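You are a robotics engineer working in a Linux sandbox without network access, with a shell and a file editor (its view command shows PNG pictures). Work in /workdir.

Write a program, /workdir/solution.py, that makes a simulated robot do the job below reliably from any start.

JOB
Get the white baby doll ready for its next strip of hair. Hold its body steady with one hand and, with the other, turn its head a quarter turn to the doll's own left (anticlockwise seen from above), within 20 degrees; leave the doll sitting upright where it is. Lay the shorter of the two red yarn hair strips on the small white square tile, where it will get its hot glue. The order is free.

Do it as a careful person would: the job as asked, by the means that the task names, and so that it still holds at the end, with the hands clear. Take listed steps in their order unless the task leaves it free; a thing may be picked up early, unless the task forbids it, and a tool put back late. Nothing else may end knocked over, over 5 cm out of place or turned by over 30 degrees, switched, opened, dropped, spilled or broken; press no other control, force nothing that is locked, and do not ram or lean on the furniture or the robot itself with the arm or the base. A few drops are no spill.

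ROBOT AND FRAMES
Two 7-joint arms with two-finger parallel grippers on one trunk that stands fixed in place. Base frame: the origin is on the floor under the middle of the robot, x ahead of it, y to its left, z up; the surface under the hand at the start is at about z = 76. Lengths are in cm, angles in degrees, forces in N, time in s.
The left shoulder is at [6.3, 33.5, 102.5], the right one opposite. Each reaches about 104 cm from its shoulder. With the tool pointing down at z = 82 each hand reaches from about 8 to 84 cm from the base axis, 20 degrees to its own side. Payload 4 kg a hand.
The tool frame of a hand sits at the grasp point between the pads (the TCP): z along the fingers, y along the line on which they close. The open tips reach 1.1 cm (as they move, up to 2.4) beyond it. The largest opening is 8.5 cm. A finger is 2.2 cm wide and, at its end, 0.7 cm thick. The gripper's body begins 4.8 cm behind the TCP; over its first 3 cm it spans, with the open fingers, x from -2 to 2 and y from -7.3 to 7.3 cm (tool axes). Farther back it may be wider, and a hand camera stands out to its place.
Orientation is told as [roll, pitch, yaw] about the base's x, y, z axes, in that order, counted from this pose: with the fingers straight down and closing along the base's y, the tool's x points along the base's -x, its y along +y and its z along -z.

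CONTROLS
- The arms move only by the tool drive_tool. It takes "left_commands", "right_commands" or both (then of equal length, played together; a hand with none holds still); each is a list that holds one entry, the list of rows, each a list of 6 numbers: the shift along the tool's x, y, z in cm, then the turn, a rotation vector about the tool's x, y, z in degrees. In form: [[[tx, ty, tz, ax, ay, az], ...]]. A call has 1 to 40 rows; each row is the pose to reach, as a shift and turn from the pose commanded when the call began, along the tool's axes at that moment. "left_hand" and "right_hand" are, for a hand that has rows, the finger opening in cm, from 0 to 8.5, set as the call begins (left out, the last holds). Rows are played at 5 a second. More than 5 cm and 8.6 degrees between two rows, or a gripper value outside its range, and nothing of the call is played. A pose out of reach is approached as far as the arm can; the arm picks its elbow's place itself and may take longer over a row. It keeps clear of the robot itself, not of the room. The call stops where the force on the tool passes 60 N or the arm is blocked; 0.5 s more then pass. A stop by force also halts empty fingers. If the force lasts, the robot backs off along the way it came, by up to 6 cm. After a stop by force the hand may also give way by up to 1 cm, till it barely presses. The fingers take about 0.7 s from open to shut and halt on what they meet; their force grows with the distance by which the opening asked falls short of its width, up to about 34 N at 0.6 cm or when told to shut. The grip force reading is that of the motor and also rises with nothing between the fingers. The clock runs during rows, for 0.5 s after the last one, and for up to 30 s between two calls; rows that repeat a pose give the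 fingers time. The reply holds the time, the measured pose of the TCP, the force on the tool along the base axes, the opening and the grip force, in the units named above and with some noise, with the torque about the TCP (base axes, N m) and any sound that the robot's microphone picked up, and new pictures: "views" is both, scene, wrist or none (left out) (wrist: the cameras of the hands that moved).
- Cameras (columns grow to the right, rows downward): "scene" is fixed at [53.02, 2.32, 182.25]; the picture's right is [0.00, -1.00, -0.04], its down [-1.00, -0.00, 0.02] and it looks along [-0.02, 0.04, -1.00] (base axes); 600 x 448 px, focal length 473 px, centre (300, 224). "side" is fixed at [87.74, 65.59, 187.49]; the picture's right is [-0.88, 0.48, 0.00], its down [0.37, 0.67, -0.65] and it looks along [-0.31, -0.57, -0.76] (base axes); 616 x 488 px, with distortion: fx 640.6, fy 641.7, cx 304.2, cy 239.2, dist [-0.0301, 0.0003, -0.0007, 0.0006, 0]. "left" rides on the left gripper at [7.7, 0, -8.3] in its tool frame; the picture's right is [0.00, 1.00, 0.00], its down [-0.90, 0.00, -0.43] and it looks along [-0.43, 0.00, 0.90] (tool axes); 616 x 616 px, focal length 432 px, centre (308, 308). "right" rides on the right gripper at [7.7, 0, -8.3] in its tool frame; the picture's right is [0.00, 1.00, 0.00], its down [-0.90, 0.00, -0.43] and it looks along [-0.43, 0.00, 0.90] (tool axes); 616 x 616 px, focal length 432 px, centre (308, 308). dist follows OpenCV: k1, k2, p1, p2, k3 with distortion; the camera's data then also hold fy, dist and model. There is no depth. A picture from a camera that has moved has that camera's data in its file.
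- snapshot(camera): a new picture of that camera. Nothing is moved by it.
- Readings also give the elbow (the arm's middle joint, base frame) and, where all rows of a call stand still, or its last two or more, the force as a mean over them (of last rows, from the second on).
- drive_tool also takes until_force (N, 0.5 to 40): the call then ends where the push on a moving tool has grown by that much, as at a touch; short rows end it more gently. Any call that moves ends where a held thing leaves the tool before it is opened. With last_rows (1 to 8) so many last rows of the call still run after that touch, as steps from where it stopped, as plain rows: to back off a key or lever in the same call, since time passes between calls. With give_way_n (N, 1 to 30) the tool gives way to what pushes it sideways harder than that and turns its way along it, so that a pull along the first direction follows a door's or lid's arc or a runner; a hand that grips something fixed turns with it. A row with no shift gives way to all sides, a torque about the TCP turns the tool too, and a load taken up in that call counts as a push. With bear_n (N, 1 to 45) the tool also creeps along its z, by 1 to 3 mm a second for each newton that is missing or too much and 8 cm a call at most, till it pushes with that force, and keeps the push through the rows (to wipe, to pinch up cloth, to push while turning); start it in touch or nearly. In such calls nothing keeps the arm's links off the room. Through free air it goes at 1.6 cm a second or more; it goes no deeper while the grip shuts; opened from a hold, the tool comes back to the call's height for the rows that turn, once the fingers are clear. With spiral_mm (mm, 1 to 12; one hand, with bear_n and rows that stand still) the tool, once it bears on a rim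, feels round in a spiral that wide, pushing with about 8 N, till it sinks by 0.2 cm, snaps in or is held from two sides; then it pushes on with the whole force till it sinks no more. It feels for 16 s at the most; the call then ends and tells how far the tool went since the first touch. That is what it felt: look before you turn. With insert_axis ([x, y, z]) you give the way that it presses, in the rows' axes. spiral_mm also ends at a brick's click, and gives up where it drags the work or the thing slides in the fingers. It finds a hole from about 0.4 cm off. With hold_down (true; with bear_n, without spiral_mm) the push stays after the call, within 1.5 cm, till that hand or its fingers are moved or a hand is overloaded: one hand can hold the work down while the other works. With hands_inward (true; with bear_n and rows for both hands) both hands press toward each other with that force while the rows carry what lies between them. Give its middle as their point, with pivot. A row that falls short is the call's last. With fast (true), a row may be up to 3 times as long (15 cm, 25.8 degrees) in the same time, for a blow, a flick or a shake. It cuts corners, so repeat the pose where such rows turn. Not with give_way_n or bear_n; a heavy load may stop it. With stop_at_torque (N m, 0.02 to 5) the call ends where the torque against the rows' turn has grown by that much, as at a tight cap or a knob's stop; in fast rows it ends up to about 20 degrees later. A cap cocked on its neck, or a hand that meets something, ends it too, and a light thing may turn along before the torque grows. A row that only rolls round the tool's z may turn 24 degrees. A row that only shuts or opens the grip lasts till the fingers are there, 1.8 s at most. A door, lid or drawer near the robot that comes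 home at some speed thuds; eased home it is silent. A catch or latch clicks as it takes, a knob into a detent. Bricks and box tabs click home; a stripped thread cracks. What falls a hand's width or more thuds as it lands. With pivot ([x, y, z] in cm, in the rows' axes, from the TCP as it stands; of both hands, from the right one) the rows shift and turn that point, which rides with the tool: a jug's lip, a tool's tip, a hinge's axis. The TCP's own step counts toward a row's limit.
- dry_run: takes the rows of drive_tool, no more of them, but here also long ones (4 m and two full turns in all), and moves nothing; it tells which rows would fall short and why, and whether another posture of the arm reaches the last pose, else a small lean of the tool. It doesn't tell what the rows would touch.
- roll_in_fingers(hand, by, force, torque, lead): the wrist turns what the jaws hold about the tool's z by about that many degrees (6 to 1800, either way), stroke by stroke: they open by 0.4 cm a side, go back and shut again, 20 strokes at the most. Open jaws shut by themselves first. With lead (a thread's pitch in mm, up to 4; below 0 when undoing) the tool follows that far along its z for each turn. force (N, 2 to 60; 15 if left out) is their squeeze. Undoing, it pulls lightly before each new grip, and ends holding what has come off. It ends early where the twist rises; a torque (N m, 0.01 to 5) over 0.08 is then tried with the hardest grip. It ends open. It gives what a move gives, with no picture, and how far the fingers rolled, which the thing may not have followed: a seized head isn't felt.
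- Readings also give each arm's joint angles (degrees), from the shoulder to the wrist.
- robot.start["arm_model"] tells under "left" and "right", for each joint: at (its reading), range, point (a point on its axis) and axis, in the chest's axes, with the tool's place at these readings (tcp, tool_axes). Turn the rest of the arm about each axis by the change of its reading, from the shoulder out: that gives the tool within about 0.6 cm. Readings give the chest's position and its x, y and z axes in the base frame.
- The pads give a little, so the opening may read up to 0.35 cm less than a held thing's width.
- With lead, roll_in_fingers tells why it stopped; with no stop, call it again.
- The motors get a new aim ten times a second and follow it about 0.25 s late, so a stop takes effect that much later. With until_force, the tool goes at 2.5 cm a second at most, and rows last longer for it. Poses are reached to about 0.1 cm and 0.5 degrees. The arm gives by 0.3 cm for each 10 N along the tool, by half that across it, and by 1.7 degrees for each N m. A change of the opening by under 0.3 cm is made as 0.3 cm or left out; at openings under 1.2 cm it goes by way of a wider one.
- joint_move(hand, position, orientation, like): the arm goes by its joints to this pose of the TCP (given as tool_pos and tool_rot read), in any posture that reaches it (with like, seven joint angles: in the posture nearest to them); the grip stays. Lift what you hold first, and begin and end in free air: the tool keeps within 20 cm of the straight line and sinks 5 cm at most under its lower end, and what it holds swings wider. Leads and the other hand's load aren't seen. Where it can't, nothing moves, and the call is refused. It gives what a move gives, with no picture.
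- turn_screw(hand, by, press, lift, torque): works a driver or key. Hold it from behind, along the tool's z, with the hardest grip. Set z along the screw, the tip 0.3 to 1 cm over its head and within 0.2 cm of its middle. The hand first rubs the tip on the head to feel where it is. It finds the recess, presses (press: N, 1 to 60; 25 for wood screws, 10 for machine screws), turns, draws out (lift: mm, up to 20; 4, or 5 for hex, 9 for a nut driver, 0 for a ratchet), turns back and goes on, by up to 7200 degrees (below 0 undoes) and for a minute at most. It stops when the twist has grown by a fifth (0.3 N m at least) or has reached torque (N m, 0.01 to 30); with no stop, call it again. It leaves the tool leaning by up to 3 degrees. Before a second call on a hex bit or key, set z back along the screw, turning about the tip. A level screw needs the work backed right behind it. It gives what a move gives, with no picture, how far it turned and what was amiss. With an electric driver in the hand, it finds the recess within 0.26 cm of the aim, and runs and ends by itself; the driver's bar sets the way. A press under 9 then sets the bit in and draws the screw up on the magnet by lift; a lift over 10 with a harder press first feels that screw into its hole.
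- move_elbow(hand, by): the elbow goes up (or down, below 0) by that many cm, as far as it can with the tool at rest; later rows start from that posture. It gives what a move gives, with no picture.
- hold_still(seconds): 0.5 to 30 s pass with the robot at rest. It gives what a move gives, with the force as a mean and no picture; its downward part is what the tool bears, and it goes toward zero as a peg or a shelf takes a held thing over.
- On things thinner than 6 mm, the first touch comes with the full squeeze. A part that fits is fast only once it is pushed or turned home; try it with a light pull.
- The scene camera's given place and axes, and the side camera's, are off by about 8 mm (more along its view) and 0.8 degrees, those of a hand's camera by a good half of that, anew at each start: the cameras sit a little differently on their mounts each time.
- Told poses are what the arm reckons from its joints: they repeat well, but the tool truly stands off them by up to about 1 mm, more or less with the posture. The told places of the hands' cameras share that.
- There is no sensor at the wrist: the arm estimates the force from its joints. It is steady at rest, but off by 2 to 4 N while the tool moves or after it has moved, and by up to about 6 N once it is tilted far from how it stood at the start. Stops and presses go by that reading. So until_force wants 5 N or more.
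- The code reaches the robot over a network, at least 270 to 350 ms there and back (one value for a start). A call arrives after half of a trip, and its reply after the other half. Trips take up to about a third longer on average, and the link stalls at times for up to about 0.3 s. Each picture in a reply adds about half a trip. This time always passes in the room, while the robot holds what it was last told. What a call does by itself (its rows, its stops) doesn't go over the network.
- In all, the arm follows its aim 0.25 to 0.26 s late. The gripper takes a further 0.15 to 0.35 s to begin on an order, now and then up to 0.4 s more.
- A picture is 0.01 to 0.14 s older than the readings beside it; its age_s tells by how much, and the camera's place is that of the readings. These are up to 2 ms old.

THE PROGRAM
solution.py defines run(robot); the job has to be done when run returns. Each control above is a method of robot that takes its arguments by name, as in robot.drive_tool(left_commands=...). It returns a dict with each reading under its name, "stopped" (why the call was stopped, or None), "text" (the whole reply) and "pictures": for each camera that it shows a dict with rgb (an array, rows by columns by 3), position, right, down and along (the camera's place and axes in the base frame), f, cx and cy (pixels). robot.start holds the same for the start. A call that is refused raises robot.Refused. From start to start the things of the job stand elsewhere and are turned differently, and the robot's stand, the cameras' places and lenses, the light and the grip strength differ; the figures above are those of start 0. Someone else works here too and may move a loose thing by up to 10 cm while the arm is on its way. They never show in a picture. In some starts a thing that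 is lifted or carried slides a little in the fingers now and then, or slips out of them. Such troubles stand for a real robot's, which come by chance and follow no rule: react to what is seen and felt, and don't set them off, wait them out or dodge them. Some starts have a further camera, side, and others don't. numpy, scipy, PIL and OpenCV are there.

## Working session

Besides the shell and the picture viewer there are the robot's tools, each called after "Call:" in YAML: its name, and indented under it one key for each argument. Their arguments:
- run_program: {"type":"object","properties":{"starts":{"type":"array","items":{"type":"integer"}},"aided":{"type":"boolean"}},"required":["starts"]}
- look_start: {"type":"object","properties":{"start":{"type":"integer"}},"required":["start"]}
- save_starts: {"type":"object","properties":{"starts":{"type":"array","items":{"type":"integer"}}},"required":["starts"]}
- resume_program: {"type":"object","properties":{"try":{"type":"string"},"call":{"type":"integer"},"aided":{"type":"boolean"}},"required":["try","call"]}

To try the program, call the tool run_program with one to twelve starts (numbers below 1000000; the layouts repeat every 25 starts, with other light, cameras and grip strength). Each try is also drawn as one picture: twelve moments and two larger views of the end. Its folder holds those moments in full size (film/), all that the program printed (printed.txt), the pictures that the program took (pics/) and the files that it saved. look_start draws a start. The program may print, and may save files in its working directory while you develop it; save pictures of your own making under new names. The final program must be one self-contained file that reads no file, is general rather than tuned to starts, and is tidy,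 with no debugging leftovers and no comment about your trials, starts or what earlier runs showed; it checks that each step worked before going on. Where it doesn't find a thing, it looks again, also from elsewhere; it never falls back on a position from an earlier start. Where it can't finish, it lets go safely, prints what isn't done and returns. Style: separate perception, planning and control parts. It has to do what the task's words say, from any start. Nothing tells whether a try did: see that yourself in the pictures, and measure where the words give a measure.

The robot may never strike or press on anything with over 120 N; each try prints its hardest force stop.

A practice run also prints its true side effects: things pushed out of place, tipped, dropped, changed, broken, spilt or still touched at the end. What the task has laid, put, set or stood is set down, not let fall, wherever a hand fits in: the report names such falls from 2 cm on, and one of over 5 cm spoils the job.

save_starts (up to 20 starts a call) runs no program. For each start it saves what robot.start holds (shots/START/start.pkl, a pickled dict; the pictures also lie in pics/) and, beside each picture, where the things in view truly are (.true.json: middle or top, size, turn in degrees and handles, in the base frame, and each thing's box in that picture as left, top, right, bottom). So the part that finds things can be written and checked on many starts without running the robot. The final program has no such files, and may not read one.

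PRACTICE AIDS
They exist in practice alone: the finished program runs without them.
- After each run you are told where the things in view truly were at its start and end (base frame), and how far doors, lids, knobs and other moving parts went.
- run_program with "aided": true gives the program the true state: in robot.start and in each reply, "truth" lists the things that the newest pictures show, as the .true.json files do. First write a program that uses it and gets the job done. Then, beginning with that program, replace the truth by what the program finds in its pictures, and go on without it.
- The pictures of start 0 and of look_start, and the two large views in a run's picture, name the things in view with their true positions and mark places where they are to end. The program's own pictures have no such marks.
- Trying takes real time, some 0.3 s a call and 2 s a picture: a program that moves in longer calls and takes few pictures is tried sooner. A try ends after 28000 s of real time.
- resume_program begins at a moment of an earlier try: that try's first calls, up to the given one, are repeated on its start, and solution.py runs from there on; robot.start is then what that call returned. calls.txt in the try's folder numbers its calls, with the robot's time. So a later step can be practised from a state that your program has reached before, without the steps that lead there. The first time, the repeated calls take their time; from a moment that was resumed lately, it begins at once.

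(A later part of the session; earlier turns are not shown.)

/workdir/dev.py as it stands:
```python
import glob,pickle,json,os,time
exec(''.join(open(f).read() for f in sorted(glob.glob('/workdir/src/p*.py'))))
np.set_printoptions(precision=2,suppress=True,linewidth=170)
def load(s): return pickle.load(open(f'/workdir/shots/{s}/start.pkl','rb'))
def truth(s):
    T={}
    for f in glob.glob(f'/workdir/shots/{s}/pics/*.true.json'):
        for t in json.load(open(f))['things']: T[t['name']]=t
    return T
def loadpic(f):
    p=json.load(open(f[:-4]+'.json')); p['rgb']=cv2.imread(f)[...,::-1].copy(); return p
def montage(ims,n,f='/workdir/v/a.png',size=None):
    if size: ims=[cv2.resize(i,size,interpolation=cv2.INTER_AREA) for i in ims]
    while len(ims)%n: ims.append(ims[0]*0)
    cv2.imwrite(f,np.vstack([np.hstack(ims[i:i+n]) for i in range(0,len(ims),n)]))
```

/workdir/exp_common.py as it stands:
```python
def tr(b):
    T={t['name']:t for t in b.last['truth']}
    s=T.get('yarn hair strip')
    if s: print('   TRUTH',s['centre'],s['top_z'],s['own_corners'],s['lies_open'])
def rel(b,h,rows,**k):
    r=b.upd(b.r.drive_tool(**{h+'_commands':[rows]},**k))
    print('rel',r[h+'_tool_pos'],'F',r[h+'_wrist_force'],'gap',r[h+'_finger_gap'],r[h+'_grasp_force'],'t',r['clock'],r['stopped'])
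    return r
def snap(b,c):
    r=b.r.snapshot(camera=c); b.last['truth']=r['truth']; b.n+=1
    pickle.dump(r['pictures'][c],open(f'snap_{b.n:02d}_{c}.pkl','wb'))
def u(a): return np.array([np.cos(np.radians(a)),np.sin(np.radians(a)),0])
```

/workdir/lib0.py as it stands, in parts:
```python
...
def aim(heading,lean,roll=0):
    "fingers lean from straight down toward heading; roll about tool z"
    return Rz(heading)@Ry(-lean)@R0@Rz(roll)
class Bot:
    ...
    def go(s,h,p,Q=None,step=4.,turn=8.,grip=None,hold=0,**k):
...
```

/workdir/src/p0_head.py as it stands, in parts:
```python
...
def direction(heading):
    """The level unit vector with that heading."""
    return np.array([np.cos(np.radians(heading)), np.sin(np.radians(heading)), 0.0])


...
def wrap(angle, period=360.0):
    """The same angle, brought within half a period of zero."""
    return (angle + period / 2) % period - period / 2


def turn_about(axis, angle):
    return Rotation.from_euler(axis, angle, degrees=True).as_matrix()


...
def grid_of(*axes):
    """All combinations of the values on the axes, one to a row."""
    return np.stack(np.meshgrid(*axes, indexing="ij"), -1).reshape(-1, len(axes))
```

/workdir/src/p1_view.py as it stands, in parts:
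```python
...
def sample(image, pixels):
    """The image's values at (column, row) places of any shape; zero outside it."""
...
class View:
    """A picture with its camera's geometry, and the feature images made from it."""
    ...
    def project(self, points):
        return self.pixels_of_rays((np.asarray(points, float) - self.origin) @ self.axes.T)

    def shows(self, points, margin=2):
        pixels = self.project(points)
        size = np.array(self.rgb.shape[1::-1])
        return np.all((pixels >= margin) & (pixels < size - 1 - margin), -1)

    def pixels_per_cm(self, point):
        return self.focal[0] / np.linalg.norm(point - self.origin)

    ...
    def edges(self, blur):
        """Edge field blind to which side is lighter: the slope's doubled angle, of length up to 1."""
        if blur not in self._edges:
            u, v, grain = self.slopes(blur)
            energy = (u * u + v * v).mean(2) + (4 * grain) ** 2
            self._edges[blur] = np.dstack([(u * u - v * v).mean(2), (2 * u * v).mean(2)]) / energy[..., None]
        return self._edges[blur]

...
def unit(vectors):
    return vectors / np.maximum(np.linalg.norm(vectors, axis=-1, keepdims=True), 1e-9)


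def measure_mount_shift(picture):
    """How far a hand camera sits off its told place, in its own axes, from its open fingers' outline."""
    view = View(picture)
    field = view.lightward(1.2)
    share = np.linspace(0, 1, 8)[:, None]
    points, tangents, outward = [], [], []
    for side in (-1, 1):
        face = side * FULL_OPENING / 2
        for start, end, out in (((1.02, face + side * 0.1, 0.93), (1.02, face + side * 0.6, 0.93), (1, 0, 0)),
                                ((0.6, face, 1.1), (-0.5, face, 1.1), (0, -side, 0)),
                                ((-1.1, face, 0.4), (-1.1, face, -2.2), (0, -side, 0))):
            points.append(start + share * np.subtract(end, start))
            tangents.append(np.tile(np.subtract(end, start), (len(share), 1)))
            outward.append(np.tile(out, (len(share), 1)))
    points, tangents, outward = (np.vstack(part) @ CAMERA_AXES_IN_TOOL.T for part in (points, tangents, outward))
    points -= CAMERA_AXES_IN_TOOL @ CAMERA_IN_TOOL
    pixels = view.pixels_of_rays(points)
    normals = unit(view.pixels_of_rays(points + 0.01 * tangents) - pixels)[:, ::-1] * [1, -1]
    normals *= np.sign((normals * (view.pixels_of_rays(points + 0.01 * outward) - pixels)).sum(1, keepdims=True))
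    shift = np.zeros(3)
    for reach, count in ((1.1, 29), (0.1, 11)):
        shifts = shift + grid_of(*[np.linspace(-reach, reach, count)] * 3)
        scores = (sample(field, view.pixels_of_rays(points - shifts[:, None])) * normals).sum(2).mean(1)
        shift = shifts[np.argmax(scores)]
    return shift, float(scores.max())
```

```bash
cd /workdir; python3 - <<'E'
s=open('src/p1_view.py').read()
s=s.replace("""    for reach, count in ((1.1, 29), (0.1, 11)):
        shifts = shift + grid_of(*[np.linspace(-reach, reach, count)] * 3)
""","""    for reach, count in (((1.1, 1.1, 1.8), 31), ((0.1, 0.1, 0.2), 11)):
        shifts = shift + grid_of(*[np.linspace(-extent, extent, count) for extent in reach])
""")
open('src/p1_view.py','w').write(s)
E
cat > src/p2_doll.py <<'E'


# --- The doll ----------------------------------------------------------------

@dataclass(frozen=True)
class Doll:
    foot: np.ndarray  # the point of the table under its neck
    heading: float  # the way its legs point
    score: float

    def point(self, ahead, up):
        return self.foot + ahead * direction(self.heading) + up * UP


# The doll's shape as chains of balls: (ahead, left, up, radius) from its foot.
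DOLL_HEAD = [(0.0, 0.0, 10.3, 2.8), (0.0, 0.0, 9.5, 2.6)]
DOLL_TRUNK = [(-0.2, 0.0, 2.6, 2.8), (-0.2, 0.0, 4.8, 2.4)]
DOLL_ARM = [(-0.2, 2.8, 5.4, 1.0), (1.0, 3.6, 4.0, 0.95), (3.0, 3.6, 4.1, 0.6), (3.9, 3.4, 4.4, 0.5)]
DOLL_LEG = [(0.6, 1.8, 1.3, 1.3), (2.9, 2.7, 1.1, 1.0), (4.9, 2.7, 0.9, 0.65), (5.7, 2.7, 2.0, 0.5)]


def doll_balls():
    """The balls of the doll's shape, the head's first."""
    def chain(joints, steps):
        joints = np.array(joints)
        places = np.linspace(0, len(joints) - 1, steps * (len(joints) - 1) + 1)
        return np.stack([np.interp(places, np.arange(len(joints)), column) for column in joints.T], 1)

    limbs = np.vstack([chain(DOLL_ARM, 3), chain(DOLL_LEG, 3)])
    return np.vstack([DOLL_HEAD, chain(DOLL_TRUNK, 2), limbs, limbs * [1, -1, 1, 1]])


DOLL_BALLS = doll_balls()


def ball_outlines(eye, centres, radii, count):
    """Points on the outline of each ball as seen from the eye, and the surface normals there."""
    sight = centres - eye
    sine = (radii / np.linalg.norm(sight, axis=1))[:, None, None]
    sight = unit(sight)
    across = unit(np.cross(sight, [0.3, 0.9, 0.3]))
    angles = np.linspace(0, 2 * np.pi, count, endpoint=False)[None, :, None]
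    ring = np.cos(angles) * across[:, None] + np.sin(angles) * np.cross(sight, across)[:, None]
    normals = np.sqrt(1 - sine ** 2) * ring - sine * sight[:, None]
    return centres[:, None] + np.reshape(radii, (-1, 1, 1)) * normals, normals


def doll_outline(view, foot, heading, count=24):
    """The visible outline of the doll's shape: points, normals, and the length that each stands for."""
    centres = foot + DOLL_BALLS[:, :3] @ turn_about("z", heading).T
    radii = DOLL_BALLS[:, 3]
    points, normals = (part.reshape(-1, 3) for part in ball_outlines(view.origin, centres, radii, count))
    back = unit(view.origin - points)
    offsets = centres[None] - points[:, None]
    ahead = np.maximum(np.einsum("pbk,pk->pb", offsets, back), 0)
    miss = (offsets ** 2).sum(2) - ahead ** 2
    visible = np.all(miss > (radii - 0.015) ** 2, 1) & (points[:, 2] > TABLE_Z + 0.2)
    return points[visible], normals[visible], np.repeat(radii, count)[visible]


def edge_support(view, blur, points, normals):
    """How well the picture's edges run along an outline at each of its points, from -1 to 1."""
    pixels = view.project(points)
    u, v = np.moveaxis(unit(view.project(points + 0.01 * normals) - pixels), -1, 0)
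    field = sample(view.edges(blur), pixels)
    return field[..., 0] * (u * u - v * v) + field[..., 1] * 2 * u * v


def blur_for(view, point, length):
    """The blur, in pixels and of a few sizes only, that suits features of that length at the point."""
    sizes = np.array([0.8, 1.2, 1.8, 2.7, 4.0])
    return float(sizes[np.argmin(np.abs(np.log(sizes / (length * view.pixels_per_cm(point)))))])


def head_candidates(view, middle, reach, count):
    """The places on the table over which the picture shows something most like a light ball."""
    step = 0.3
    axis = np.arange(-reach, reach + step / 2, step)
    _, _, height, radius = DOLL_HEAD[0]
    centres = grid_of(middle[0] + axis, middle[1] + axis, [TABLE_Z + height])
    seen = view.shows(centres) & (np.linalg.norm(centres - view.origin, axis=1) > 3 * radius)
    if not seen.any():
        return []
    shown = centres[seen]
    blur = blur_for(view, shown.mean(0), 0.12)
    roundness = edge_support(view, blur, *ball_outlines(view.origin, shown, np.full(len(shown), radius), 24)).mean(1)
    whiteness = sample(cv2.blur(view.balanced, (7, 7)).min(2), view.project(shown))
    scores = np.full(len(centres), -1.0)
    scores[seen] = np.where(whiteness > 0.75, roundness, -1)
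    image = scores.reshape(len(axis), -1)
    peaks = np.flatnonzero((image == ndimage.maximum_filter(image, 9)) & (image > 0.1))
    return [centres[peak] - height * UP for peak in peaks[np.argsort(-scores[peaks])][:count]]


def fit_doll(views, foot, headings, reach, step, sharpness):
    """The pose, of those headings and of the places around the foot, whose outline fits the views best."""
    axis = np.arange(-reach, reach + step / 2, step)
    shifts = grid_of(axis, axis, [0.0])
    best = None
    for heading in headings:
        scores = np.zeros(len(shifts))
        for view in views:
            points, normals, lengths = doll_outline(view, foot, heading)
            support = edge_support(view, blur_for(view, foot + 6 * UP, sharpness), points + shifts[:, None], normals)
            scores += support @ lengths / lengths.sum() / len(views)
        if best is None or scores.max() > best.score:
            best = Doll(foot + shifts[np.argmax(scores)], float(wrap(heading)), float(scores.max()))
    return best


def refine_doll(views, doll):
    doll = fit_doll(views, doll.foot, doll.heading + np.arange(-12, 13, 3), 0.45, 0.15, 0.12)
    return fit_doll(views, doll.foot, doll.heading + np.arange(-3, 4), 0.15, 0.05, 0.08)


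def find_doll(view, middle, reach):
    """The best fit of the doll within reach of the middle; its score tells how far to trust it."""
    fits = [fit_doll([view], foot, np.arange(0, 360, 10), 0.25, 0.25, 0.15)
            for foot in head_candidates(view, middle, reach, 5)]
    return refine_doll([view], max(fits, key=lambda fit: fit.score)) if fits else None
E
cat > fitdoll.py <<'E'
import dev
from dev import *
d=load(0); ms={h:measure_mount_shift(d['pictures'][h])[0] for h in HANDS}
files=['003_start0/pics/002_right','003_start0/pics/005_right','003_start0/pics/009_right','004_start0/pics/005_left','004_start0/pics/008_left','004_start0/pics/015_right','004_start0/pics/019_right']
V=[View(loadpic(f'runs/{f}.png'),ms[f.split('_')[-1]]) for f in files]
F=[(np.array([59,-10,76.]),0)]*len(V)
V.append(View(loadpic('runs/005_start0/pics/017_right.png'),ms['right'])); F.append((np.array([59.2,-9.9,76.]),-2))
def draw(v,foot,hd,k=None):
    pts,n,l=doll_outline(v,foot,hd); c=v.project(foot+[1,0,5]); r=v.pixels_per_cm(foot+[0,0,5])*9
    k=240/r
    M=np.array([[k,0,240-k*c[0]],[0,k,240-k*c[1]]]); im=cv2.warpAffine(v.rgb[...,::-1],M,(480,480),flags=cv2.INTER_CUBIC)
    for q in (v.project(pts)-c)*k+240: cv2.circle(im,tuple(np.round(q).astype(int)),1,(0,0,255),-1)
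    return im
if __name__=='__main__':
    montage([draw(v,*f) for v,f in zip(V,F)],4)
    for v in V:
        t=time.time(); print(find_doll(v,np.array([55,-5]),20),time.time()-t)
E
python3 fitdoll.py
```

```text
Doll(foot=array([59.2, -9.9, 76. ]), heading=17.0, score=0.38877359738236755) 0.5734403133392334
Doll(foot=array([59.05, -9.95, 76.  ]), heading=-13.0, score=0.4628565553605901) 0.5751068592071533
Doll(foot=array([59.  , -9.95, 76.  ]), heading=4.0, score=0.41164156117641115) 0.5573089122772217
Doll(foot=array([58.85, -9.9 , 76.  ]), heading=23.0, score=0.3403807661861459) 0.553579568862915
Doll(foot=array([59.05, -9.95, 76.  ]), heading=-39.0, score=0.2632876942017776) 0.5648596286773682
Doll(foot=array([ 58.1 , -18.95,  76.  ]), heading=86.0, score=0.16990739770161048) 0.5588099956512451
Doll(foot=array([ 59.05, -10.1 ,  76.  ]), heading=-8.0, score=0.2511575924949885) 0.580815315246582
Doll(foot=array([59.05, -9.85, 76.  ]), heading=-5.0, score=0.37535938673513386) 0.6377451419830322
```

View /workdir/v/a.png

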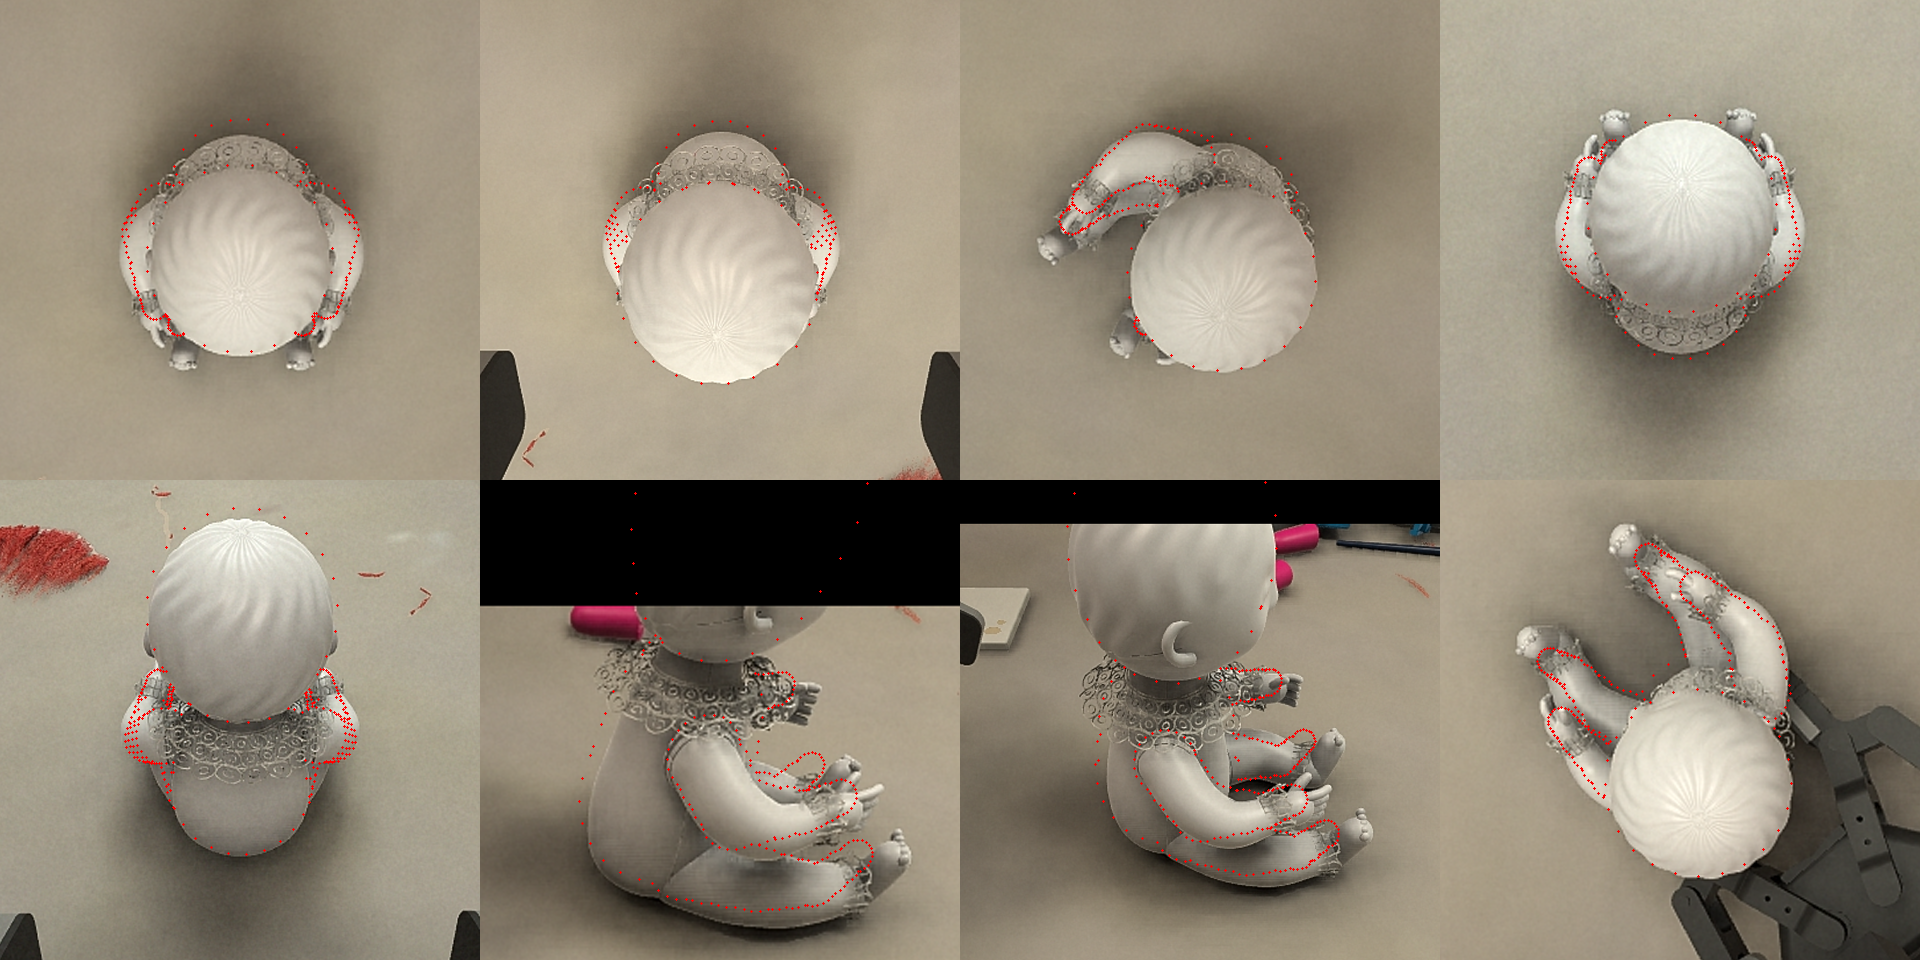

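```bash
cd /workdir; cat lib0.py exp_common.py > solution.py; cat >> solution.py <<'E'
def run(robot):
    b=Bot(robot)
    T={t['name']:t for t in robot.start['truth']}
    x,y,_=T['doll head']['centre']; S=np.array(T['yarn hair strip']['centre']); L=np.array(T['drip tile']['centre'])
    log=[]
    def shot(h,name):
        r=robot.snapshot(camera=h); log.append((name,h,r['pictures'][h],r['truth']))
    b.go('right',[x-8,y-22,105],aim(0,0,110))
    b.go('right',[x-4,y-8,103],aim(0,0,180)); shot('right','doll')
    b.go('right',[x,y,100],aim(0,0,225)); shot('right','doll')
    b.go('right',[x,y,96],aim(0,0,135)); shot('right','doll')
    b.go('right',[x,y-15,96],aim(90,30,180)); shot('right','doll')
    b.go('right',[x-8,y-30,105],aim(0,0,180))
    b.go('left',[x-10,y+12,103],aim(0,0,-90))
    b.go('left',[x-2,y,98],aim(0,25,180)); shot('left','doll')
    b.go('left',[x-12,y,93],aim(0,45,180)); shot('left','doll')
    b.go('left',[x-11,y,86],aim(0,63,180)); shot('left','doll')
    b.go('left',[x-10,y+5,98],aim(0,40,180))
    b.go('left',[x+5,y+10,102],aim(0,52,180)); shot('left','far')
    b.go('left',[S[0]-3,S[1],90],aim(0,25,180)); shot('left','strip')
    b.go('left',[S[0]-1,S[1]+2,82],aim(0,25,180)); shot('left','strip')
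    b.go('left',[x+5,y+18,96],aim(0,25,180))
    b.go('left',[L[0],L[1],89],aim(-45,20,180)); shot('left','tile')
    log.append(('start',None,{k:v for k,v in robot.start.items()},None))
    pickle.dump(log,open('log.pkl','wb'))
E
```

```text
(no output)
```

Call:
run_program:
  starts: [4,31,39,1,7,14,9,13]
  aided: true

```text
start 4: the program ran to its end; ended at 45 s after 27 calls; force stops 0; side effects: none; picture: runs/008_start4/film.png
truly, at the start (base frame, cm): baby doll middle [58.8, -15.0, 79.5], turned -90.0 degrees; doll head middle [59.0, -15.0, 86.0], turned to -0.0 degrees (shut 0.0, open 90.0); yarn hair strip middle [80.3, -1.4, 76.1], its own corners [[79.2, 4.2, 76.1], [77.0, -4.3, 76.1], [83.5, -4.0, 76.1], [84.0, 1.7, 76.1]], 100% lying open; drip tile middle [45.0, 3.0, 76.3], turned -90.0 degrees; silicone finger cap middle [59.8, 5.7, 76.7], turned 161.0 degrees; silicone finger cap middle [65.0, 7.3, 76.7], turned -137.0 degrees; silicone finger cap middle [68.0, 15.1, 76.7], turned -161.0 degrees; doll left arm middle [60.6, -11.5, 80.5], turned to -0.0 degrees (shut 0.0, open 60.0); glue gun trigger middle [71.3, 19.9, 77.7], turned to -0.0 degrees (shut 0.0, open 17.0); glue gun switch middle [72.3, 24.4, 79.5], slid to 0.8 (shut 0.0, open 0.8); loaded glue stick middle [68.3, 28.6, 77.7], slid to 0.0 (shut 0.0, open 11.0)
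truly, at the end (base frame, cm): baby doll middle [58.8, -15.0, 79.5], turned -90.0 degrees; doll head middle [59.0, -15.0, 86.0], turned to -0.0 degrees (shut 0.0, open 90.0); yarn hair strip middle [80.3, -1.4, 76.1], its own corners [[79.2, 4.2, 76.1], [77.0, -4.3, 76.1], [83.5, -4.0, 76.1], [84.0, 1.7, 76.1]], 100% lying open; drip tile middle [45.0, 3.0, 76.3], turned -90.0 degrees; silicone finger cap middle [59.8, 5.7, 76.7], turned 161.0 degrees; doll left arm middle [60.6, -11.5, 80.5], turned to -0.0 degrees (shut 0.0, open 60.0); silicone finger cap middle [65.0, 7.3, 76.7], turned -137.0 degrees; doll left leg middle [61.9, -12.5, 77.1], turned to -0.0 degrees (shut 0.0, open 80.0); doll right arm middle [60.6, -18.5, 80.5], turned to -0.0 degrees (shut 0.0, open 60.0); silicone finger cap middle [68.0, 15.1, 76.7], turned -161.0 degrees; doll right leg middle [61.9, -17.6, 77.1], turned to -0.0 degrees (shut 0.0, open 80.0); display base middle [60.0, -48.5, 76.6], turned -90.0 degrees; glue gun trigger middle [71.3, 19.9, 77.7], turned to -0.0 degrees (shut 0.0, open 17.0); moss bag middle [67.9, -36.0, 77.0]; yarn end middle [76.2, 9.0, 76.1], its own corners [[75.2, 10.8, 76.1], [76.6, 6.9, 76.1], [76.9, 7.0, 76.1], [76.3, 9.7, 76.1]], 100% lying open; hot glue gun middle [72.9, 19.2, 77.7], turned -30.0 degrees
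truly, parts that move: doll head turns from 0 (shut) to 90 (open) degrees: -0 at the start, -0 to -0 on the way, -0 at the end; doll left arm turns from 0 (shut) to 60 (open) degrees: -0 at the start, -0 to -0 on the way, -0 at the end; glue gun trigger turns from 0 (shut) to 17 (open) degrees: -0 at the start, -0 to -0 on the way, -0 at the end; glue gun switch slides from 0 (shut) to 8 (open) mm: 8 at the start, 8 to 8 on the way, 8 at the end; loaded glue stick slides from 0 (shut) to 110 (open) mm: 0 at the start, 0 to 0 on the way, 0 at the end; doll right arm turns from 0 (shut) to 60 (open) degrees: -0 at the start, -0 to -0 on the way, -0 at the end; doll right leg turns from 0 (shut) to 80 (open) degrees: -0 at the start, -0 to -0 on the way, -0 at the end; doll left leg turns from 0 (shut) to 80 (open) degrees: -0 at the start, -0 to -0 on the way, -0 at the end
right -> [ 51. -37. 105.] err 0.06 0.4 q [9.8, 20.6, 22.0, 81.4, -7.6, 79.8, 82.4] F [-1.1, 0.8, 1.7] gap 8.5 0.1 t 3.5 None
right -> [ 55. -23. 103.] err 0.11 0.2 q [32.5, 29.1, 35.7, 75.0, -16.6, 80.9, 2.2] F [-0.1, -0.4, -0.6] gap 8.5 0.0 t 6.2 None
right -> [ 59. -15. 100.] err 0.06 0.2 q [39.9, 40.4, 44.2, 64.7, -26.9, 84.5, -45.7] F [-0.3, 0.0, 0.1] gap 8.5 0.1 t 8.7 None
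right -> [ 59. -15.  96.] err 0.09 0.5 q [29.7, 38.5, 21.7, 69.0, -14.1, 74.8, 36.7] F [0.3, 0.5, 1.3] gap 8.5 0.0 t 12.4 None
right -> [ 59. -30.  96.] err 0.22 0.4 q [-20.0, 38.3, -12.1, 76.9, -23.1, 72.3, 108.2] F [-0.3, -2.1, 0.2] gap 8.5 0.0 t 15.8 None
right -> [ 51. -45. 105.] err 0.11 0.2 q [-4.8, 22.1, 15.8, 78.5, -6.0, 80.3, 20.6] F [0.6, 1.3, 0.5] gap 8.5 0.0 t 19.5 None
left -> [ 49.  -3. 103.] err 0.09 0.3 q [34.6, 36.6, -10.9, 58.5, 6.6, 85.3, 45.8] F [0.2, 1.1, 2.4] gap 8.5 0.0 t 22.7 None
left -> [ 57. -15.  98.] err 0.17 0.4 q [58.8, 46.0, 17.1, 55.3, 6.8, 63.1, -50.5] F [-0.9, -0.3, 1.6] gap 8.5 0.0 t 26.0 None
left -> [ 47. -15.  93.] err 0.18 0.2 q [91.2, 44.8, 39.5, 89.7, 24.4, 34.7, -83.7] F [0.1, -1.7, 1.9] gap 8.5 0.1 t 28.1 None
left -> [ 48. -15.  86.] err 0.11 0.0 q [93.6, 58.2, 33.6, 96.1, 69.7, 35.4, -139.1] F [-1.1, -1.0, 2.2] gap 8.5 0.1 t 31.6 None
left -> [ 49. -10.  98.] err 0.10 0.3 q [58.9, 31.9, -4.5, 90.1, 52.1, 49.9, -94.4] F [-1.2, -1.4, 1.3] gap 8.5 0.0 t 33.7 None
left -> [ 64.  -5. 102.] err 0.09 0.6 q [50.5, 34.5, 3.6, 85.8, 62.4, 39.1, -92.1] F [-2.3, 0.1, 1.4] gap 8.5 0.1 t 35.5 None
left -> [77.3 -1.4 90. ] err 0.14 0.5 q [25.3, 61.5, -18.1, 38.8, 32.9, 61.6, -41.8] F [-2.2, -0.3, 1.4] gap 8.5 0.0 t 37.8 None
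left -> [79.3  0.6 82. ] err 0.07 0.2 q [22.7, 67.3, -18.3, 41.3, 35.4, 53.7, -43.4] F [-0.5, -0.9, 0.8] gap 8.5 0.1 t 39.9 None
left -> [64.  3. 96.] err 0.09 0.2 q [22.8, 38.1, -19.5, 76.1, 34.8, 51.2, -54.7] F [0.2, -0.7, 1.4] gap 8.5 0.1 t 42.5 None
left -> [45.  3. 89.] err 0.12 0.4 q [7.8, 29.6, -38.7, 111.7, 36.6, 28.0, -24.6] F [0.7, -0.4, 1.0] gap 8.5 0.1 t 44.5 None

start 31: the program ran to its end; ended at 48 s after 27 calls; force stops 0; side effects: none; picture: runs/008_start31/film.png
truly, at the start (base frame, cm): baby doll middle [53.8, -5.0, 79.5], turned -90.0 degrees; doll head middle [54.0, -5.0, 86.0], turned to -0.0 degrees (shut 0.0, open 90.0); yarn hair strip middle [75.3, 8.6, 76.1], its own corners [[74.2, 14.2, 76.1], [72.0, 5.7, 76.1], [78.5, 6.0, 76.1], [79.0, 11.7, 76.1]], 100% lying open; drip tile middle [40.0, 13.0, 76.3], turned -90.0 degrees; doll right arm middle [55.6, -8.5, 80.5], turned to -0.0 degrees (shut 0.0, open 60.0); doll left arm middle [55.6, -1.5, 80.5], turned to -0.0 degrees (shut 0.0, open 60.0)
truly, at the end (base frame, cm): baby doll middle [53.8, -5.0, 79.5], turned -90.0 degrees; doll head middle [54.0, -5.0, 86.0], turned to -0.0 degrees (shut 0.0, open 90.0); yarn hair strip middle [75.3, 8.6, 76.1], its own corners [[74.2, 14.2, 76.1], [72.0, 5.7, 76.1], [78.5, 6.0, 76.1], [79.0, 11.7, 76.1]], 100% lying open; drip tile middle [40.0, 13.0, 76.3], turned -90.0 degrees; silicone finger cap middle [54.8, 15.7, 76.7], turned 161.0 degrees; doll left arm middle [55.6, -1.5, 80.5], turned to -0.0 degrees (shut 0.0, open 60.0); silicone finger cap middle [60.0, 17.3, 76.7], turned -137.0 degrees; doll left leg middle [56.9, -2.5, 77.1], turned to -0.0 degrees (shut 0.0, open 80.0); doll right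 arm middle [55.6, -8.5, 80.5], turned to -0.0 degrees (shut 0.0, open 60.0); silicone finger cap middle [63.0, 25.1, 76.7], turned -161.0 degrees; doll right leg middle [56.9, -7.6, 77.1], turned to -0.0 degrees (shut 0.0, open 80.0); display base middle [55.0, -38.5, 76.6], turned -90.0 degrees; glue gun trigger middle [66.3, 29.9, 77.7], turned to -0.0 degrees (shut 0.0, open 17.0); moss bag middle [62.9, -26.0, 77.0]; yarn end middle [71.2, 19.0, 76.1], its own corners [[70.2, 20.8, 76.1], [71.6, 16.9, 76.1], [71.9, 17.0, 76.1], [71.3, 19.7, 76.1]], 100% lying open; hot glue gun middle [67.9, 29.2, 77.7], turned -30.0 degrees
truly, parts that move: doll head turns from 0 (shut) to 90 (open) degrees: -0 at the start, -0 to -0 on the way, -0 at the end; doll right arm turns from 0 (shut) to 60 (open) degrees: -0 at the start, -0 to -0 on the way, -0 at the end; doll left arm turns from 0 (shut) to 60 (open) degrees: -0 at the start, -0 to -0 on the way, -0 at the end; doll right leg turns from 0 (shut) to 80 (open) degrees: -0 at the start, -0 to -0 on the way, -0 at the end; doll left leg turns from 0 (shut) to 80 (open) degrees: -0 at the start, -0 to -0 on the way, -0 at the end; glue gun trigger turns from 0 (shut) to 17 (open) degrees: -0 at the start, -0 to -0 on the way, -0 at the end; glue gun stand turns from 70 (shut) to 0 (open) degrees: 0 at the start, 0 to 0 on the way, 0 at the end
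right -> [ 46. -27. 105.] err 0.05 0.3 q [22.3, 13.7, 18.2, 90.5, -4.5, 76.7, 66.6] F [-1.3, 0.7, 0.4] gap 8.53 0.1 t 3.5 None
right -> [ 50. -13. 103.] err 0.10 0.4 q [42.4, 26.0, 28.6, 78.2, -12.1, 78.8, -14.2] F [-1.9, 0.1, -1.1] gap 8.53 0.0 t 6.2 None
right -> [ 54.  -5. 100.] err 0.08 0.1 q [48.6, 38.5, 37.4, 65.7, -22.4, 82.7, -59.8] F [-2.6, -0.3, -0.4] gap 8.53 0.2 t 8.8 None
right -> [54. -5. 96.] err 0.06 0.5 q [38.5, 37.3, 15.6, 70.3, -9.8, 73.3, 22.1] F [-0.7, -0.1, 0.0] gap 8.53 0.1 t 12.6 None
right -> [ 54. -20.  96.] err 0.05 0.4 q [-19.8, 32.9, -26.2, 89.9, -18.8, 60.1, 96.8] F [-0.1, 1.2, -1.6] gap 8.53 0.2 t 15.6 None
right -> [ 46. -35. 105.] err 0.11 0.4 q [-3.7, 13.2, -1.1, 90.5, 0.5, 76.3, 2.8] F [-1.2, 0.2, -1.4] gap 8.53 0.1 t 19.3 None
left -> [ 44.   7. 103.] err 0.06 0.2 q [36.0, 21.7, 2.9, 82.3, -1.3, 76.2, 56.9] F [0.2, 0.9, 1.8] gap 8.53 0.0 t 22.6 None
left -> [52. -5. 98.] err 0.07 0.4 q [67.7, 32.5, 30.6, 83.9, 1.7, 48.7, -45.1] F [-2.3, -0.2, 1.5] gap 8.53 0.0 t 25.9 None
left -> [42. -5. 93.] err 0.20 0.5 q [104.5, 36.8, 51.6, 113.2, 31.2, 23.0, -91.2] F [-0.4, -0.4, 1.9] gap 8.53 0.1 t 28.5 None
left -> [43. -5. 86.] err 0.11 0.2 q [60.0, 51.4, -22.6, 116.7, 101.1, 76.9, -161.0] F [-1.7, -0.1, 1.0] gap 8.53 0.2 t 33.7 None
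left -> [44.  0. 98.] err 0.02 0.2 q [27.4, 26.4, -46.2, 110.3, 71.3, 59.9, -112.7] F [-2.0, -0.8, -0.8] gap 8.53 0.0 t 36.1 None
left -> [ 59.   5. 102.] err 0.07 0.3 q [17.0, 27.9, -38.5, 106.4, 88.8, 51.0, -110.1] F [-2.6, -0.6, 0.4] gap 8.53 0.2 t 37.9 None
left -> [72.3  8.6 90. ] err 0.14 0.2 q [4.0, 54.1, -45.7, 68.6, 59.7, 56.5, -58.3] F [-2.1, -0.2, 0.8] gap 8.53 0.1 t 40.3 None
left -> [74.3 10.6 82. ] err 0.13 0.3 q [2.7, 60.3, -42.0, 70.4, 65.0, 48.6, -61.3] F [-1.9, -0.8, 0.8] gap 8.53 0.1 t 42.2 None
left -> [59. 13. 96.] err 0.09 0.3 q [-6.1, 34.8, -51.5, 95.6, 55.7, 51.9, -67.6] F [-1.6, -0.1, 0.7] gap 8.53 0.0 t 44.9 None
left -> [40. 13. 89.] err 0.02 0.1 q [-25.8, 32.6, -70.8, 127.1, 58.9, 32.8, -40.0] F [-0.2, 0.5, 1.3] gap 8.53 0.3 t 46.9 None

start 39: the program ran to its end; ended at 46 s after 27 calls; force stops 0; side effects: none; picture: runs/008_start39/film.png
truly, at the start (base frame, cm): baby doll middle [53.8, -20.0, 79.5], turned -90.0 degrees; doll head middle [54.0, -20.0, 86.0], turned to -0.0 degrees (shut 0.0, open 90.0); yarn hair strip middle [75.3, -6.3, 76.1], its own corners [[74.2, -0.8, 76.1], [72.0, -9.3, 76.1], [78.5, -9.0, 76.1], [79.0, -3.3, 76.1]], 100% lying open; drip tile middle [40.0, -2.0, 76.3], turned -90.0 degrees; doll right arm middle [55.6, -23.5, 80.5], turned to -0.0 degrees (shut 0.0, open 60.0); silicone finger cap middle [54.8, 0.8, 76.7], turned 161.0 degrees; doll left arm middle [55.6, -16.5, 80.5], turned to -0.0 degrees (shut 0.0, open 60.0); doll right leg middle [56.9, -22.5, 77.1], turned to -0.0 degrees (shut 0.0, open 80.0); silicone finger cap middle [60.0, 2.3, 76.7], turned -137.0 degrees; moss bag middle [62.9, -41.0, 77.0]; silicone finger cap middle [63.0, 10.1, 76.7], turned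 -161.0 degrees; doll left leg middle [56.9, -17.5, 77.1], turned to -0.0 degrees (shut 0.0, open 80.0); display base middle [55.0, -53.5, 76.6], turned -90.0 degrees; glue gun trigger middle [66.3, 15.0, 77.7], turned to -0.0 degrees (shut 0.0, open 17.0); glue gun switch middle [67.2, 19.4, 79.5], slid to 0.8 (shut 0.0, open 0.8)
truly, at the end (base frame, cm): baby doll middle [53.8, -20.0, 79.5], turned -90.0 degrees; doll head middle [54.0, -20.0, 86.0], turned to -0.0 degrees (shut 0.0, open 90.0); yarn hair strip middle [75.3, -6.3, 76.1], its own corners [[74.2, -0.8, 76.1], [72.0, -9.3, 76.1], [78.5, -9.0, 76.1], [79.0, -3.3, 76.1]], 100% lying open; drip tile middle [40.0, -2.0, 76.3], turned -90.0 degrees; silicone finger cap middle [54.8, 0.8, 76.7], turned 161.0 degrees; doll left arm middle [55.6, -16.5, 80.5], turned to -0.0 degrees (shut 0.0, open 60.0); silicone finger cap middle [60.0, 2.3, 76.7], turned -137.0 degrees; doll left leg middle [56.9, -17.5, 77.1], turned to -0.0 degrees (shut 0.0, open 80.0); doll right arm middle [55.6, -23.5, 80.5], turned to -0.0 degrees (shut 0.0, open 60.0); silicone finger cap middle [63.0, 10.1, 76.7], turned -161.0 degrees; doll right leg middle [56.9, -22.5, 77.1], turned to -0.0 degrees (shut 0.0, open 80.0); display base middle [55.0, -53.5, 76.6], turned -90.0 degrees; glue gun trigger middle [66.3, 15.0, 77.7], turned to -0.0 degrees (shut 0.0, open 17.0); moss bag middle [62.9, -41.0, 77.0]; yarn end middle [71.2, 4.0, 76.1], its own corners [[70.2, 5.8, 76.1], [71.6, 1.9, 76.1], [71.9, 2.0, 76.1], [71.3, 4.7, 76.1]], 100% lying open; hot glue gun middle [67.9, 14.2, 77.7], turned -30.0 degrees
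truly, parts that move: doll head turns from 0 (shut) to 90 (open) degrees: -0 at the start, -0 to -0 on the way, -0 at the end; doll right arm turns from 0 (shut) to 60 (open) degrees: -0 at the start, -0 to -0 on the way, -0 at the end; doll left arm turns from 0 (shut) to 60 (open) degrees: -0 at the start, -0 to -0 on the way, -0 at the end; doll right leg turns from 0 (shut) to 80 (open) degrees: -0 at the start, -0 to -0 on the way, -0 at the end; doll left leg turns from 0 (shut) to 80 (open) degrees: -0 at the start, -0 to -0 on the way, -0 at the end; glue gun trigger turns from 0 (shut) to 17 (open) degrees: -0 at the start, -0 to -0 on the way, -0 at the end; glue gun switch slides from 0 (shut) to 8 (open) mm: 8 at the start, 8 to 8 on the way, 8 at the end; glue gun stand turns from 70 (shut) to 0 (open) degrees: 0 at the start, 0 to 0 on the way, 0 at the end
right -> [ 46. -42. 105.] err 0.04 0.2 q [118.5, -24.7, 112.1, 90.6, 23.0, 80.4, 61.4] F [-0.5, 1.0, 1.1] gap 8.51 0.1 t 3.8 None
right -> [ 50. -28. 103.] err 0.05 0.4 q [152.4, -24.3, 133.1, 87.0, 18.2, 76.7, -21.2] F [0.7, 0.1, 1.8] gap 8.51 0.1 t 6.4 None
right -> [ 54. -20. 100.] err 0.13 0.2 q [165.7, -33.2, 133.5, 80.2, 24.3, 76.5, -77.8] F [1.5, 0.4, 1.9] gap 8.51 0.1 t 8.8 None
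right -> [ 54. -20.  96.] err 0.06 0.3 q [156.9, -44.7, 112.0, 84.8, 41.6, 78.4, -2.0] F [-0.7, 0.2, 2.3] gap 8.51 0.1 t 12.5 None
right -> [ 54. -35.  96.] err 0.07 0.4 q [120.7, -67.4, 85.9, 85.8, 41.1, 81.0, 62.1] F [-1.0, 1.2, 0.5] gap 8.51 0.2 t 15.9 None
right -> [ 46. -50. 105.] err 0.16 0.3 q [110.1, -32.1, 106.1, 86.5, 31.1, 84.4, -4.6] F [0.4, 1.3, 1.6] gap 8.51 0.1 t 20.4 None
left -> [ 44.  -8. 103.] err 0.04 0.1 q [52.7, 35.7, 11.6, 59.5, -6.7, 85.3, 47.4] F [-0.3, 2.0, 1.0] gap 8.51 0.1 t 23.6 None
left -> [ 52. -20.  98.] err 0.02 0.4 q [72.5, 50.8, 38.9, 51.2, -11.3, 68.1, -47.5] F [-0.6, 2.3, 1.4] gap 8.51 0.1 t 26.8 None
left -> [ 42. -20.  93.] err 0.08 0.4 q [94.1, 46.8, 34.5, 82.6, 26.8, 43.6, -89.7] F [-1.7, 0.9, 1.2] gap 8.51 0.0 t 30.0 None
left -> [ 43. -20.  86.] err 0.10 0.3 q [93.9, 58.8, 24.5, 87.2, 64.1, 47.4, -132.8] F [-1.6, 1.3, 2.2] gap 8.51 0.1 t 32.7 None
left -> [ 44. -15.  98.] err 0.08 0.6 q [73.8, 34.4, 7.7, 85.3, 42.4, 51.9, -91.9] F [-1.1, 0.4, 2.2] gap 8.51 0.0 t 35.0 None
left -> [ 59. -10. 102.] err 0.18 0.6 q [65.8, 35.9, 16.1, 84.5, 52.9, 40.5, -91.2] F [-0.5, 2.1, 2.7] gap 8.51 0.1 t 36.8 None
left -> [72.3 -6.3 90. ] err 0.07 0.4 q [34.1, 57.9, -7.4, 45.0, 25.2, 58.9, -46.6] F [-1.5, 1.3, 1.0] gap 8.51 0.1 t 39.2 None
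left -> [74.3 -4.3 82. ] err 0.06 0.5 q [31.5, 63.1, -6.6, 48.7, 25.4, 49.5, -46.5] F [-1.1, 2.0, 1.5] gap 8.51 0.1 t 41.2 None
left -> [59. -2. 96.] err 0.08 0.3 q [37.3, 35.6, -6.9, 78.7, 27.5, 49.9, -57.3] F [-0.7, 0.7, 2.6] gap 8.51 0.0 t 43.9 None
left -> [40. -2. 89.] err 0.08 0.2 q [27.6, 26.0, -25.0, 112.8, 28.4, 25.8, -27.4] F [-1.1, 0.4, 1.5] gap 8.51 0.1 t 45.9 None

start 1: the program ran to its end; ended at 49 s after 27 calls; force stops 0; side effects: none; picture: runs/008_start1/film.png
truly, at the start (base frame, cm): baby doll middle [58.8, -10.0, 79.5], turned -90.0 degrees; doll head middle [59.0, -10.0, 86.0], turned to -0.0 degrees (shut 0.0, open 90.0); yarn hair strip middle [80.3, 3.7, 76.1], its own corners [[79.2, 9.2, 76.1], [77.0, 0.7, 76.1], [83.5, 1.0, 76.1], [84.0, 6.7, 76.1]], 100% lying open; drip tile middle [45.0, 8.0, 76.3], turned -90.0 degrees
truly, at the end (base frame, cm): baby doll middle [58.8, -10.0, 79.5], turned -90.0 degrees; doll head middle [59.0, -10.0, 86.0], turned to -0.0 degrees (shut 0.0, open 90.0); yarn hair strip middle [80.3, 3.7, 76.1], its own corners [[79.2, 9.2, 76.1], [77.0, 0.7, 76.1], [83.5, 1.0, 76.1], [84.0, 6.7, 76.1]], 100% lying open; drip tile middle [45.0, 8.0, 76.3], turned -90.0 degrees; silicone finger cap middle [59.8, 10.8, 76.7], turned 161.0 degrees; doll left arm middle [60.6, -6.5, 80.5], turned to -0.0 degrees (shut 0.0, open 60.0); silicone finger cap middle [65.0, 12.3, 76.7], turned -137.0 degrees; doll left leg middle [61.9, -7.5, 77.1], turned to -0.0 degrees (shut 0.0, open 80.0); doll right arm middle [60.6, -13.5, 80.5], turned to -0.0 degrees (shut 0.0, open 60.0); silicone finger cap middle [68.0, 20.1, 76.7], turned -161.0 degrees; doll right leg middle [61.9,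 -12.5, 77.1], turned to -0.0 degrees (shut 0.0, open 80.0); display base middle [60.0, -43.5, 76.6], turned -90.0 degrees; glue gun trigger middle [71.3, 25.0, 77.7], turned to -0.0 degrees (shut 0.0, open 17.0); moss bag middle [67.9, -31.0, 77.0]; yarn end middle [76.2, 14.0, 76.1], its own corners [[75.2, 15.8, 76.1], [76.6, 11.9, 76.1], [76.9, 12.0, 76.1], [76.3, 14.7, 76.1]], 100% lying open; hot glue gun middle [72.9, 24.2, 77.7], turned -30.0 degrees
truly, parts that move: doll head turns from 0 (shut) to 90 (open) degrees: -0 at the start, -0 to -0 on the way, -0 at the end; doll right arm turns from 0 (shut) to 60 (open) degrees: -0 at the start, -0 to -0 on the way, -0 at the end; doll right leg turns from 0 (shut) to 80 (open) degrees: -0 at the start, -0 to -0 on the way, -0 at the end; doll left arm turns from 0 (shut) to 60 (open) degrees: -0 at the start, -0 to -0 on the way, -0 at the end; doll left leg turns from 0 (shut) to 80 (open) degrees: -0 at the start, -0 to -0 on the way, -0 at the end; glue gun trigger turns from 0 (shut) to 17 (open) degrees: -0 at the start, -0 to -0 on the way, -0 at the end; glue gun stand turns from 70 (shut) to 0 (open) degrees: 0 at the start, 0 to 0 on the way, 0 at the end
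right -> [ 51. -32. 105.] err 0.09 0.5 q [14.3, 20.2, 19.6, 81.8, -7.0, 79.5, 75.2] F [-1.9, 0.4, 1.1] gap 8.53 0.1 t 3.5 None
right -> [ 55. -18. 103.] err 0.15 0.5 q [36.3, 30.5, 33.3, 72.2, -16.0, 81.6, -4.2] F [0.3, 1.9, -1.0] gap 8.53 0.0 t 6.2 None
right -> [ 59. -10. 100.] err 0.08 0.4 q [41.5, 42.3, 40.4, 59.5, -25.6, 86.2, -52.7] F [1.8, -0.6, 0.4] gap 8.53 0.1 t 8.9 None
right -> [ 59. -10.  96.] err 0.06 0.4 q [33.4, 41.0, 20.9, 64.2, -14.0, 77.1, 31.1] F [1.1, 1.5, -0.3] gap 8.53 0.0 t 12.7 None
right -> [ 59. -25.  96.] err 0.14 0.4 q [-17.2, 37.5, -15.5, 78.8, -22.4, 68.5, 103.6] F [1.0, 0.7, -1.2] gap 8.53 0.0 t 15.7 None
right -> [ 51. -40. 105.] err 0.18 0.5 q [-0.2, 20.7, 12.6, 80.2, -4.2, 79.9, 13.0] F [-1.0, 1.9, -1.5] gap 8.53 0.1 t 19.5 None
left -> [ 49.   2. 103.] err 0.07 0.4 q [42.5, 31.4, 12.8, 67.1, -6.8, 82.2, 59.0] F [-0.7, -2.0, -0.2] gap 8.53 0.1 t 22.8 None
left -> [ 57. -10.  98.] err 0.16 0.5 q [67.9, 43.6, 40.1, 67.0, -12.0, 57.3, -36.0] F [-1.4, 0.8, 1.7] gap 8.53 0.0 t 26.4 None
left -> [ 47. -10.  93.] err 0.11 0.1 q [94.5, 41.8, 45.7, 99.8, 23.6, 27.3, -82.2] F [-1.8, -2.3, 2.3] gap 8.53 0.0 t 29.5 None
left -> [ 48. -10.  86.] err 0.08 0.1 q [93.5, 55.6, 34.0, 106.1, 82.6, 33.4, -152.6] F [-3.5, -2.9, 3.4] gap 8.53 0.0 t 33.6 None
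left -> [49. -5. 98.] err 0.11 0.3 q [55.2, 26.9, -4.6, 98.7, 54.0, 45.6, -95.5] F [-1.0, -0.7, 1.9] gap 8.53 0.0 t 36.2 None
left -> [ 64.   0. 102.] err 0.16 0.1 q [48.0, 30.2, 5.1, 94.3, 68.5, 33.8, -97.0] F [-2.7, -1.9, 1.5] gap 8.53 0.1 t 38.1 None
left -> [77.3  3.7 90. ] err 0.11 0.1 q [17.5, 58.4, -26.3, 48.1, 40.1, 58.3, -43.9] F [-1.6, -0.1, 0.9] gap 8.53 0.1 t 40.7 None
left -> [79.3  5.7 82. ] err 0.07 0.0 q [15.9, 64.2, -23.6, 50.2, 41.3, 49.8, -44.8] F [-0.9, -2.0, 0.2] gap 8.53 0.1 t 42.9 None
left -> [64.  8. 96.] err 0.15 0.1 q [12.9, 36.3, -27.7, 82.0, 40.0, 49.3, -55.4] F [-1.8, -1.6, 1.7] gap 8.53 0.0 t 45.7 None
left -> [45.  8. 89.] err 0.05 0.3 q [-5.9, 29.7, -48.1, 116.2, 41.4, 28.0, -23.8] F [0.2, -2.3, 3.1] gap 8.53 0.0 t 47.9 None

start 7: the program ran to its end; ended at 49 s after 27 calls; force stops 0; side effects: none; picture: runs/008_start7/film.png
truly, at the start (base frame, cm): baby doll middle [63.8, 0.0, 79.5], turned -90.0 degrees; doll head middle [64.0, 0.0, 86.0], turned to -0.0 degrees (shut 0.0, open 90.0); yarn hair strip middle [85.3, 13.6, 76.1], its own corners [[84.2, 19.2, 76.1], [82.0, 10.7, 76.1], [88.5, 11.0, 76.1], [89.0, 16.7, 76.1]], 100% lying open; drip tile middle [50.0, 18.0, 76.3], turned -90.0 degrees
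truly, at the end (base frame, cm): baby doll middle [63.8, 0.0, 79.5], turned -90.0 degrees; doll head middle [64.0, 0.0, 86.0], turned to -0.0 degrees (shut 0.0, open 90.0); yarn hair strip middle [85.3, 13.6, 76.1], its own corners [[84.2, 19.2, 76.1], [82.0, 10.7, 76.1], [88.5, 11.0, 76.1], [89.0, 16.7, 76.1]], 100% lying open; drip tile middle [50.0, 18.0, 76.3], turned -90.0 degrees; silicone finger cap middle [64.8, 20.7, 76.7], turned 161.0 degrees; doll left arm middle [65.6, 3.5, 80.5], turned to -0.0 degrees (shut 0.0, open 60.0); silicone finger cap middle [70.0, 22.3, 76.7], turned -137.0 degrees; doll left leg middle [66.9, 2.5, 77.1], turned to -0.0 degrees (shut 0.0, open 80.0); doll right arm middle [65.6, -3.5, 80.5], turned to -0.0 degrees (shut 0.0, open 60.0); silicone finger cap middle [73.0, 30.1, 76.7], turned -161.0 degrees; doll right leg middle [66.9, -2.6, 77.1], turned to -0.0 degrees (shut 0.0, open 80.0); display base middle [65.0, -33.5, 76.6], turned -90.0 degrees; glue gun trigger middle [76.3, 34.9, 77.7], turned to -0.0 degrees (shut 0.0, open 17.0); moss bag middle [72.9, -21.0, 77.0]; yarn end middle [81.2, 24.0, 76.1], its own corners [[80.2, 25.8, 76.1], [81.6, 21.9, 76.1], [81.9, 22.0, 76.1], [81.3, 24.7, 76.1]], 100% lying open; hot glue gun middle [77.9, 34.2, 77.7], turned -30.0 degrees
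truly, parts that move: doll head turns from 0 (shut) to 90 (open) degrees: -0 at the start, -0 to -0 on the way, -0 at the end; doll right arm turns from 0 (shut) to 60 (open) degrees: -0 at the start, -0 to -0 on the way, -0 at the end; doll right leg turns from 0 (shut) to 80 (open) degrees: -0 at the start, -0 to -0 on the way, -0 at the end; doll left arm turns from 0 (shut) to 60 (open) degrees: -0 at the start, -0 to -0 on the way, -0 at the end; doll left leg turns from 0 (shut) to 80 (open) degrees: -0 at the start, -0 to -0 on the way, -0 at the end; glue gun trigger turns from 0 (shut) to 17 (open) degrees: -0 at the start, -0 to -0 on the way, -0 at the end; glue gun stand turns from 70 (shut) to 0 (open) degrees: 0 at the start, 0 to 0 on the way, 0 at the end
right -> [ 56. -22. 105.] err 0.10 0.4 q [25.1, 29.1, 22.9, 68.6, -10.9, 84.5, 65.8] F [-1.1, 0.5, -0.4] gap 8.53 0.0 t 3.5 None
right -> [ 60.  -8. 103.] err 0.18 0.4 q [38.5, 43.4, 35.4, 49.5, -23.6, 92.4, -12.1] F [0.0, -0.5, -0.1] gap 8.53 0.1 t 6.4 None
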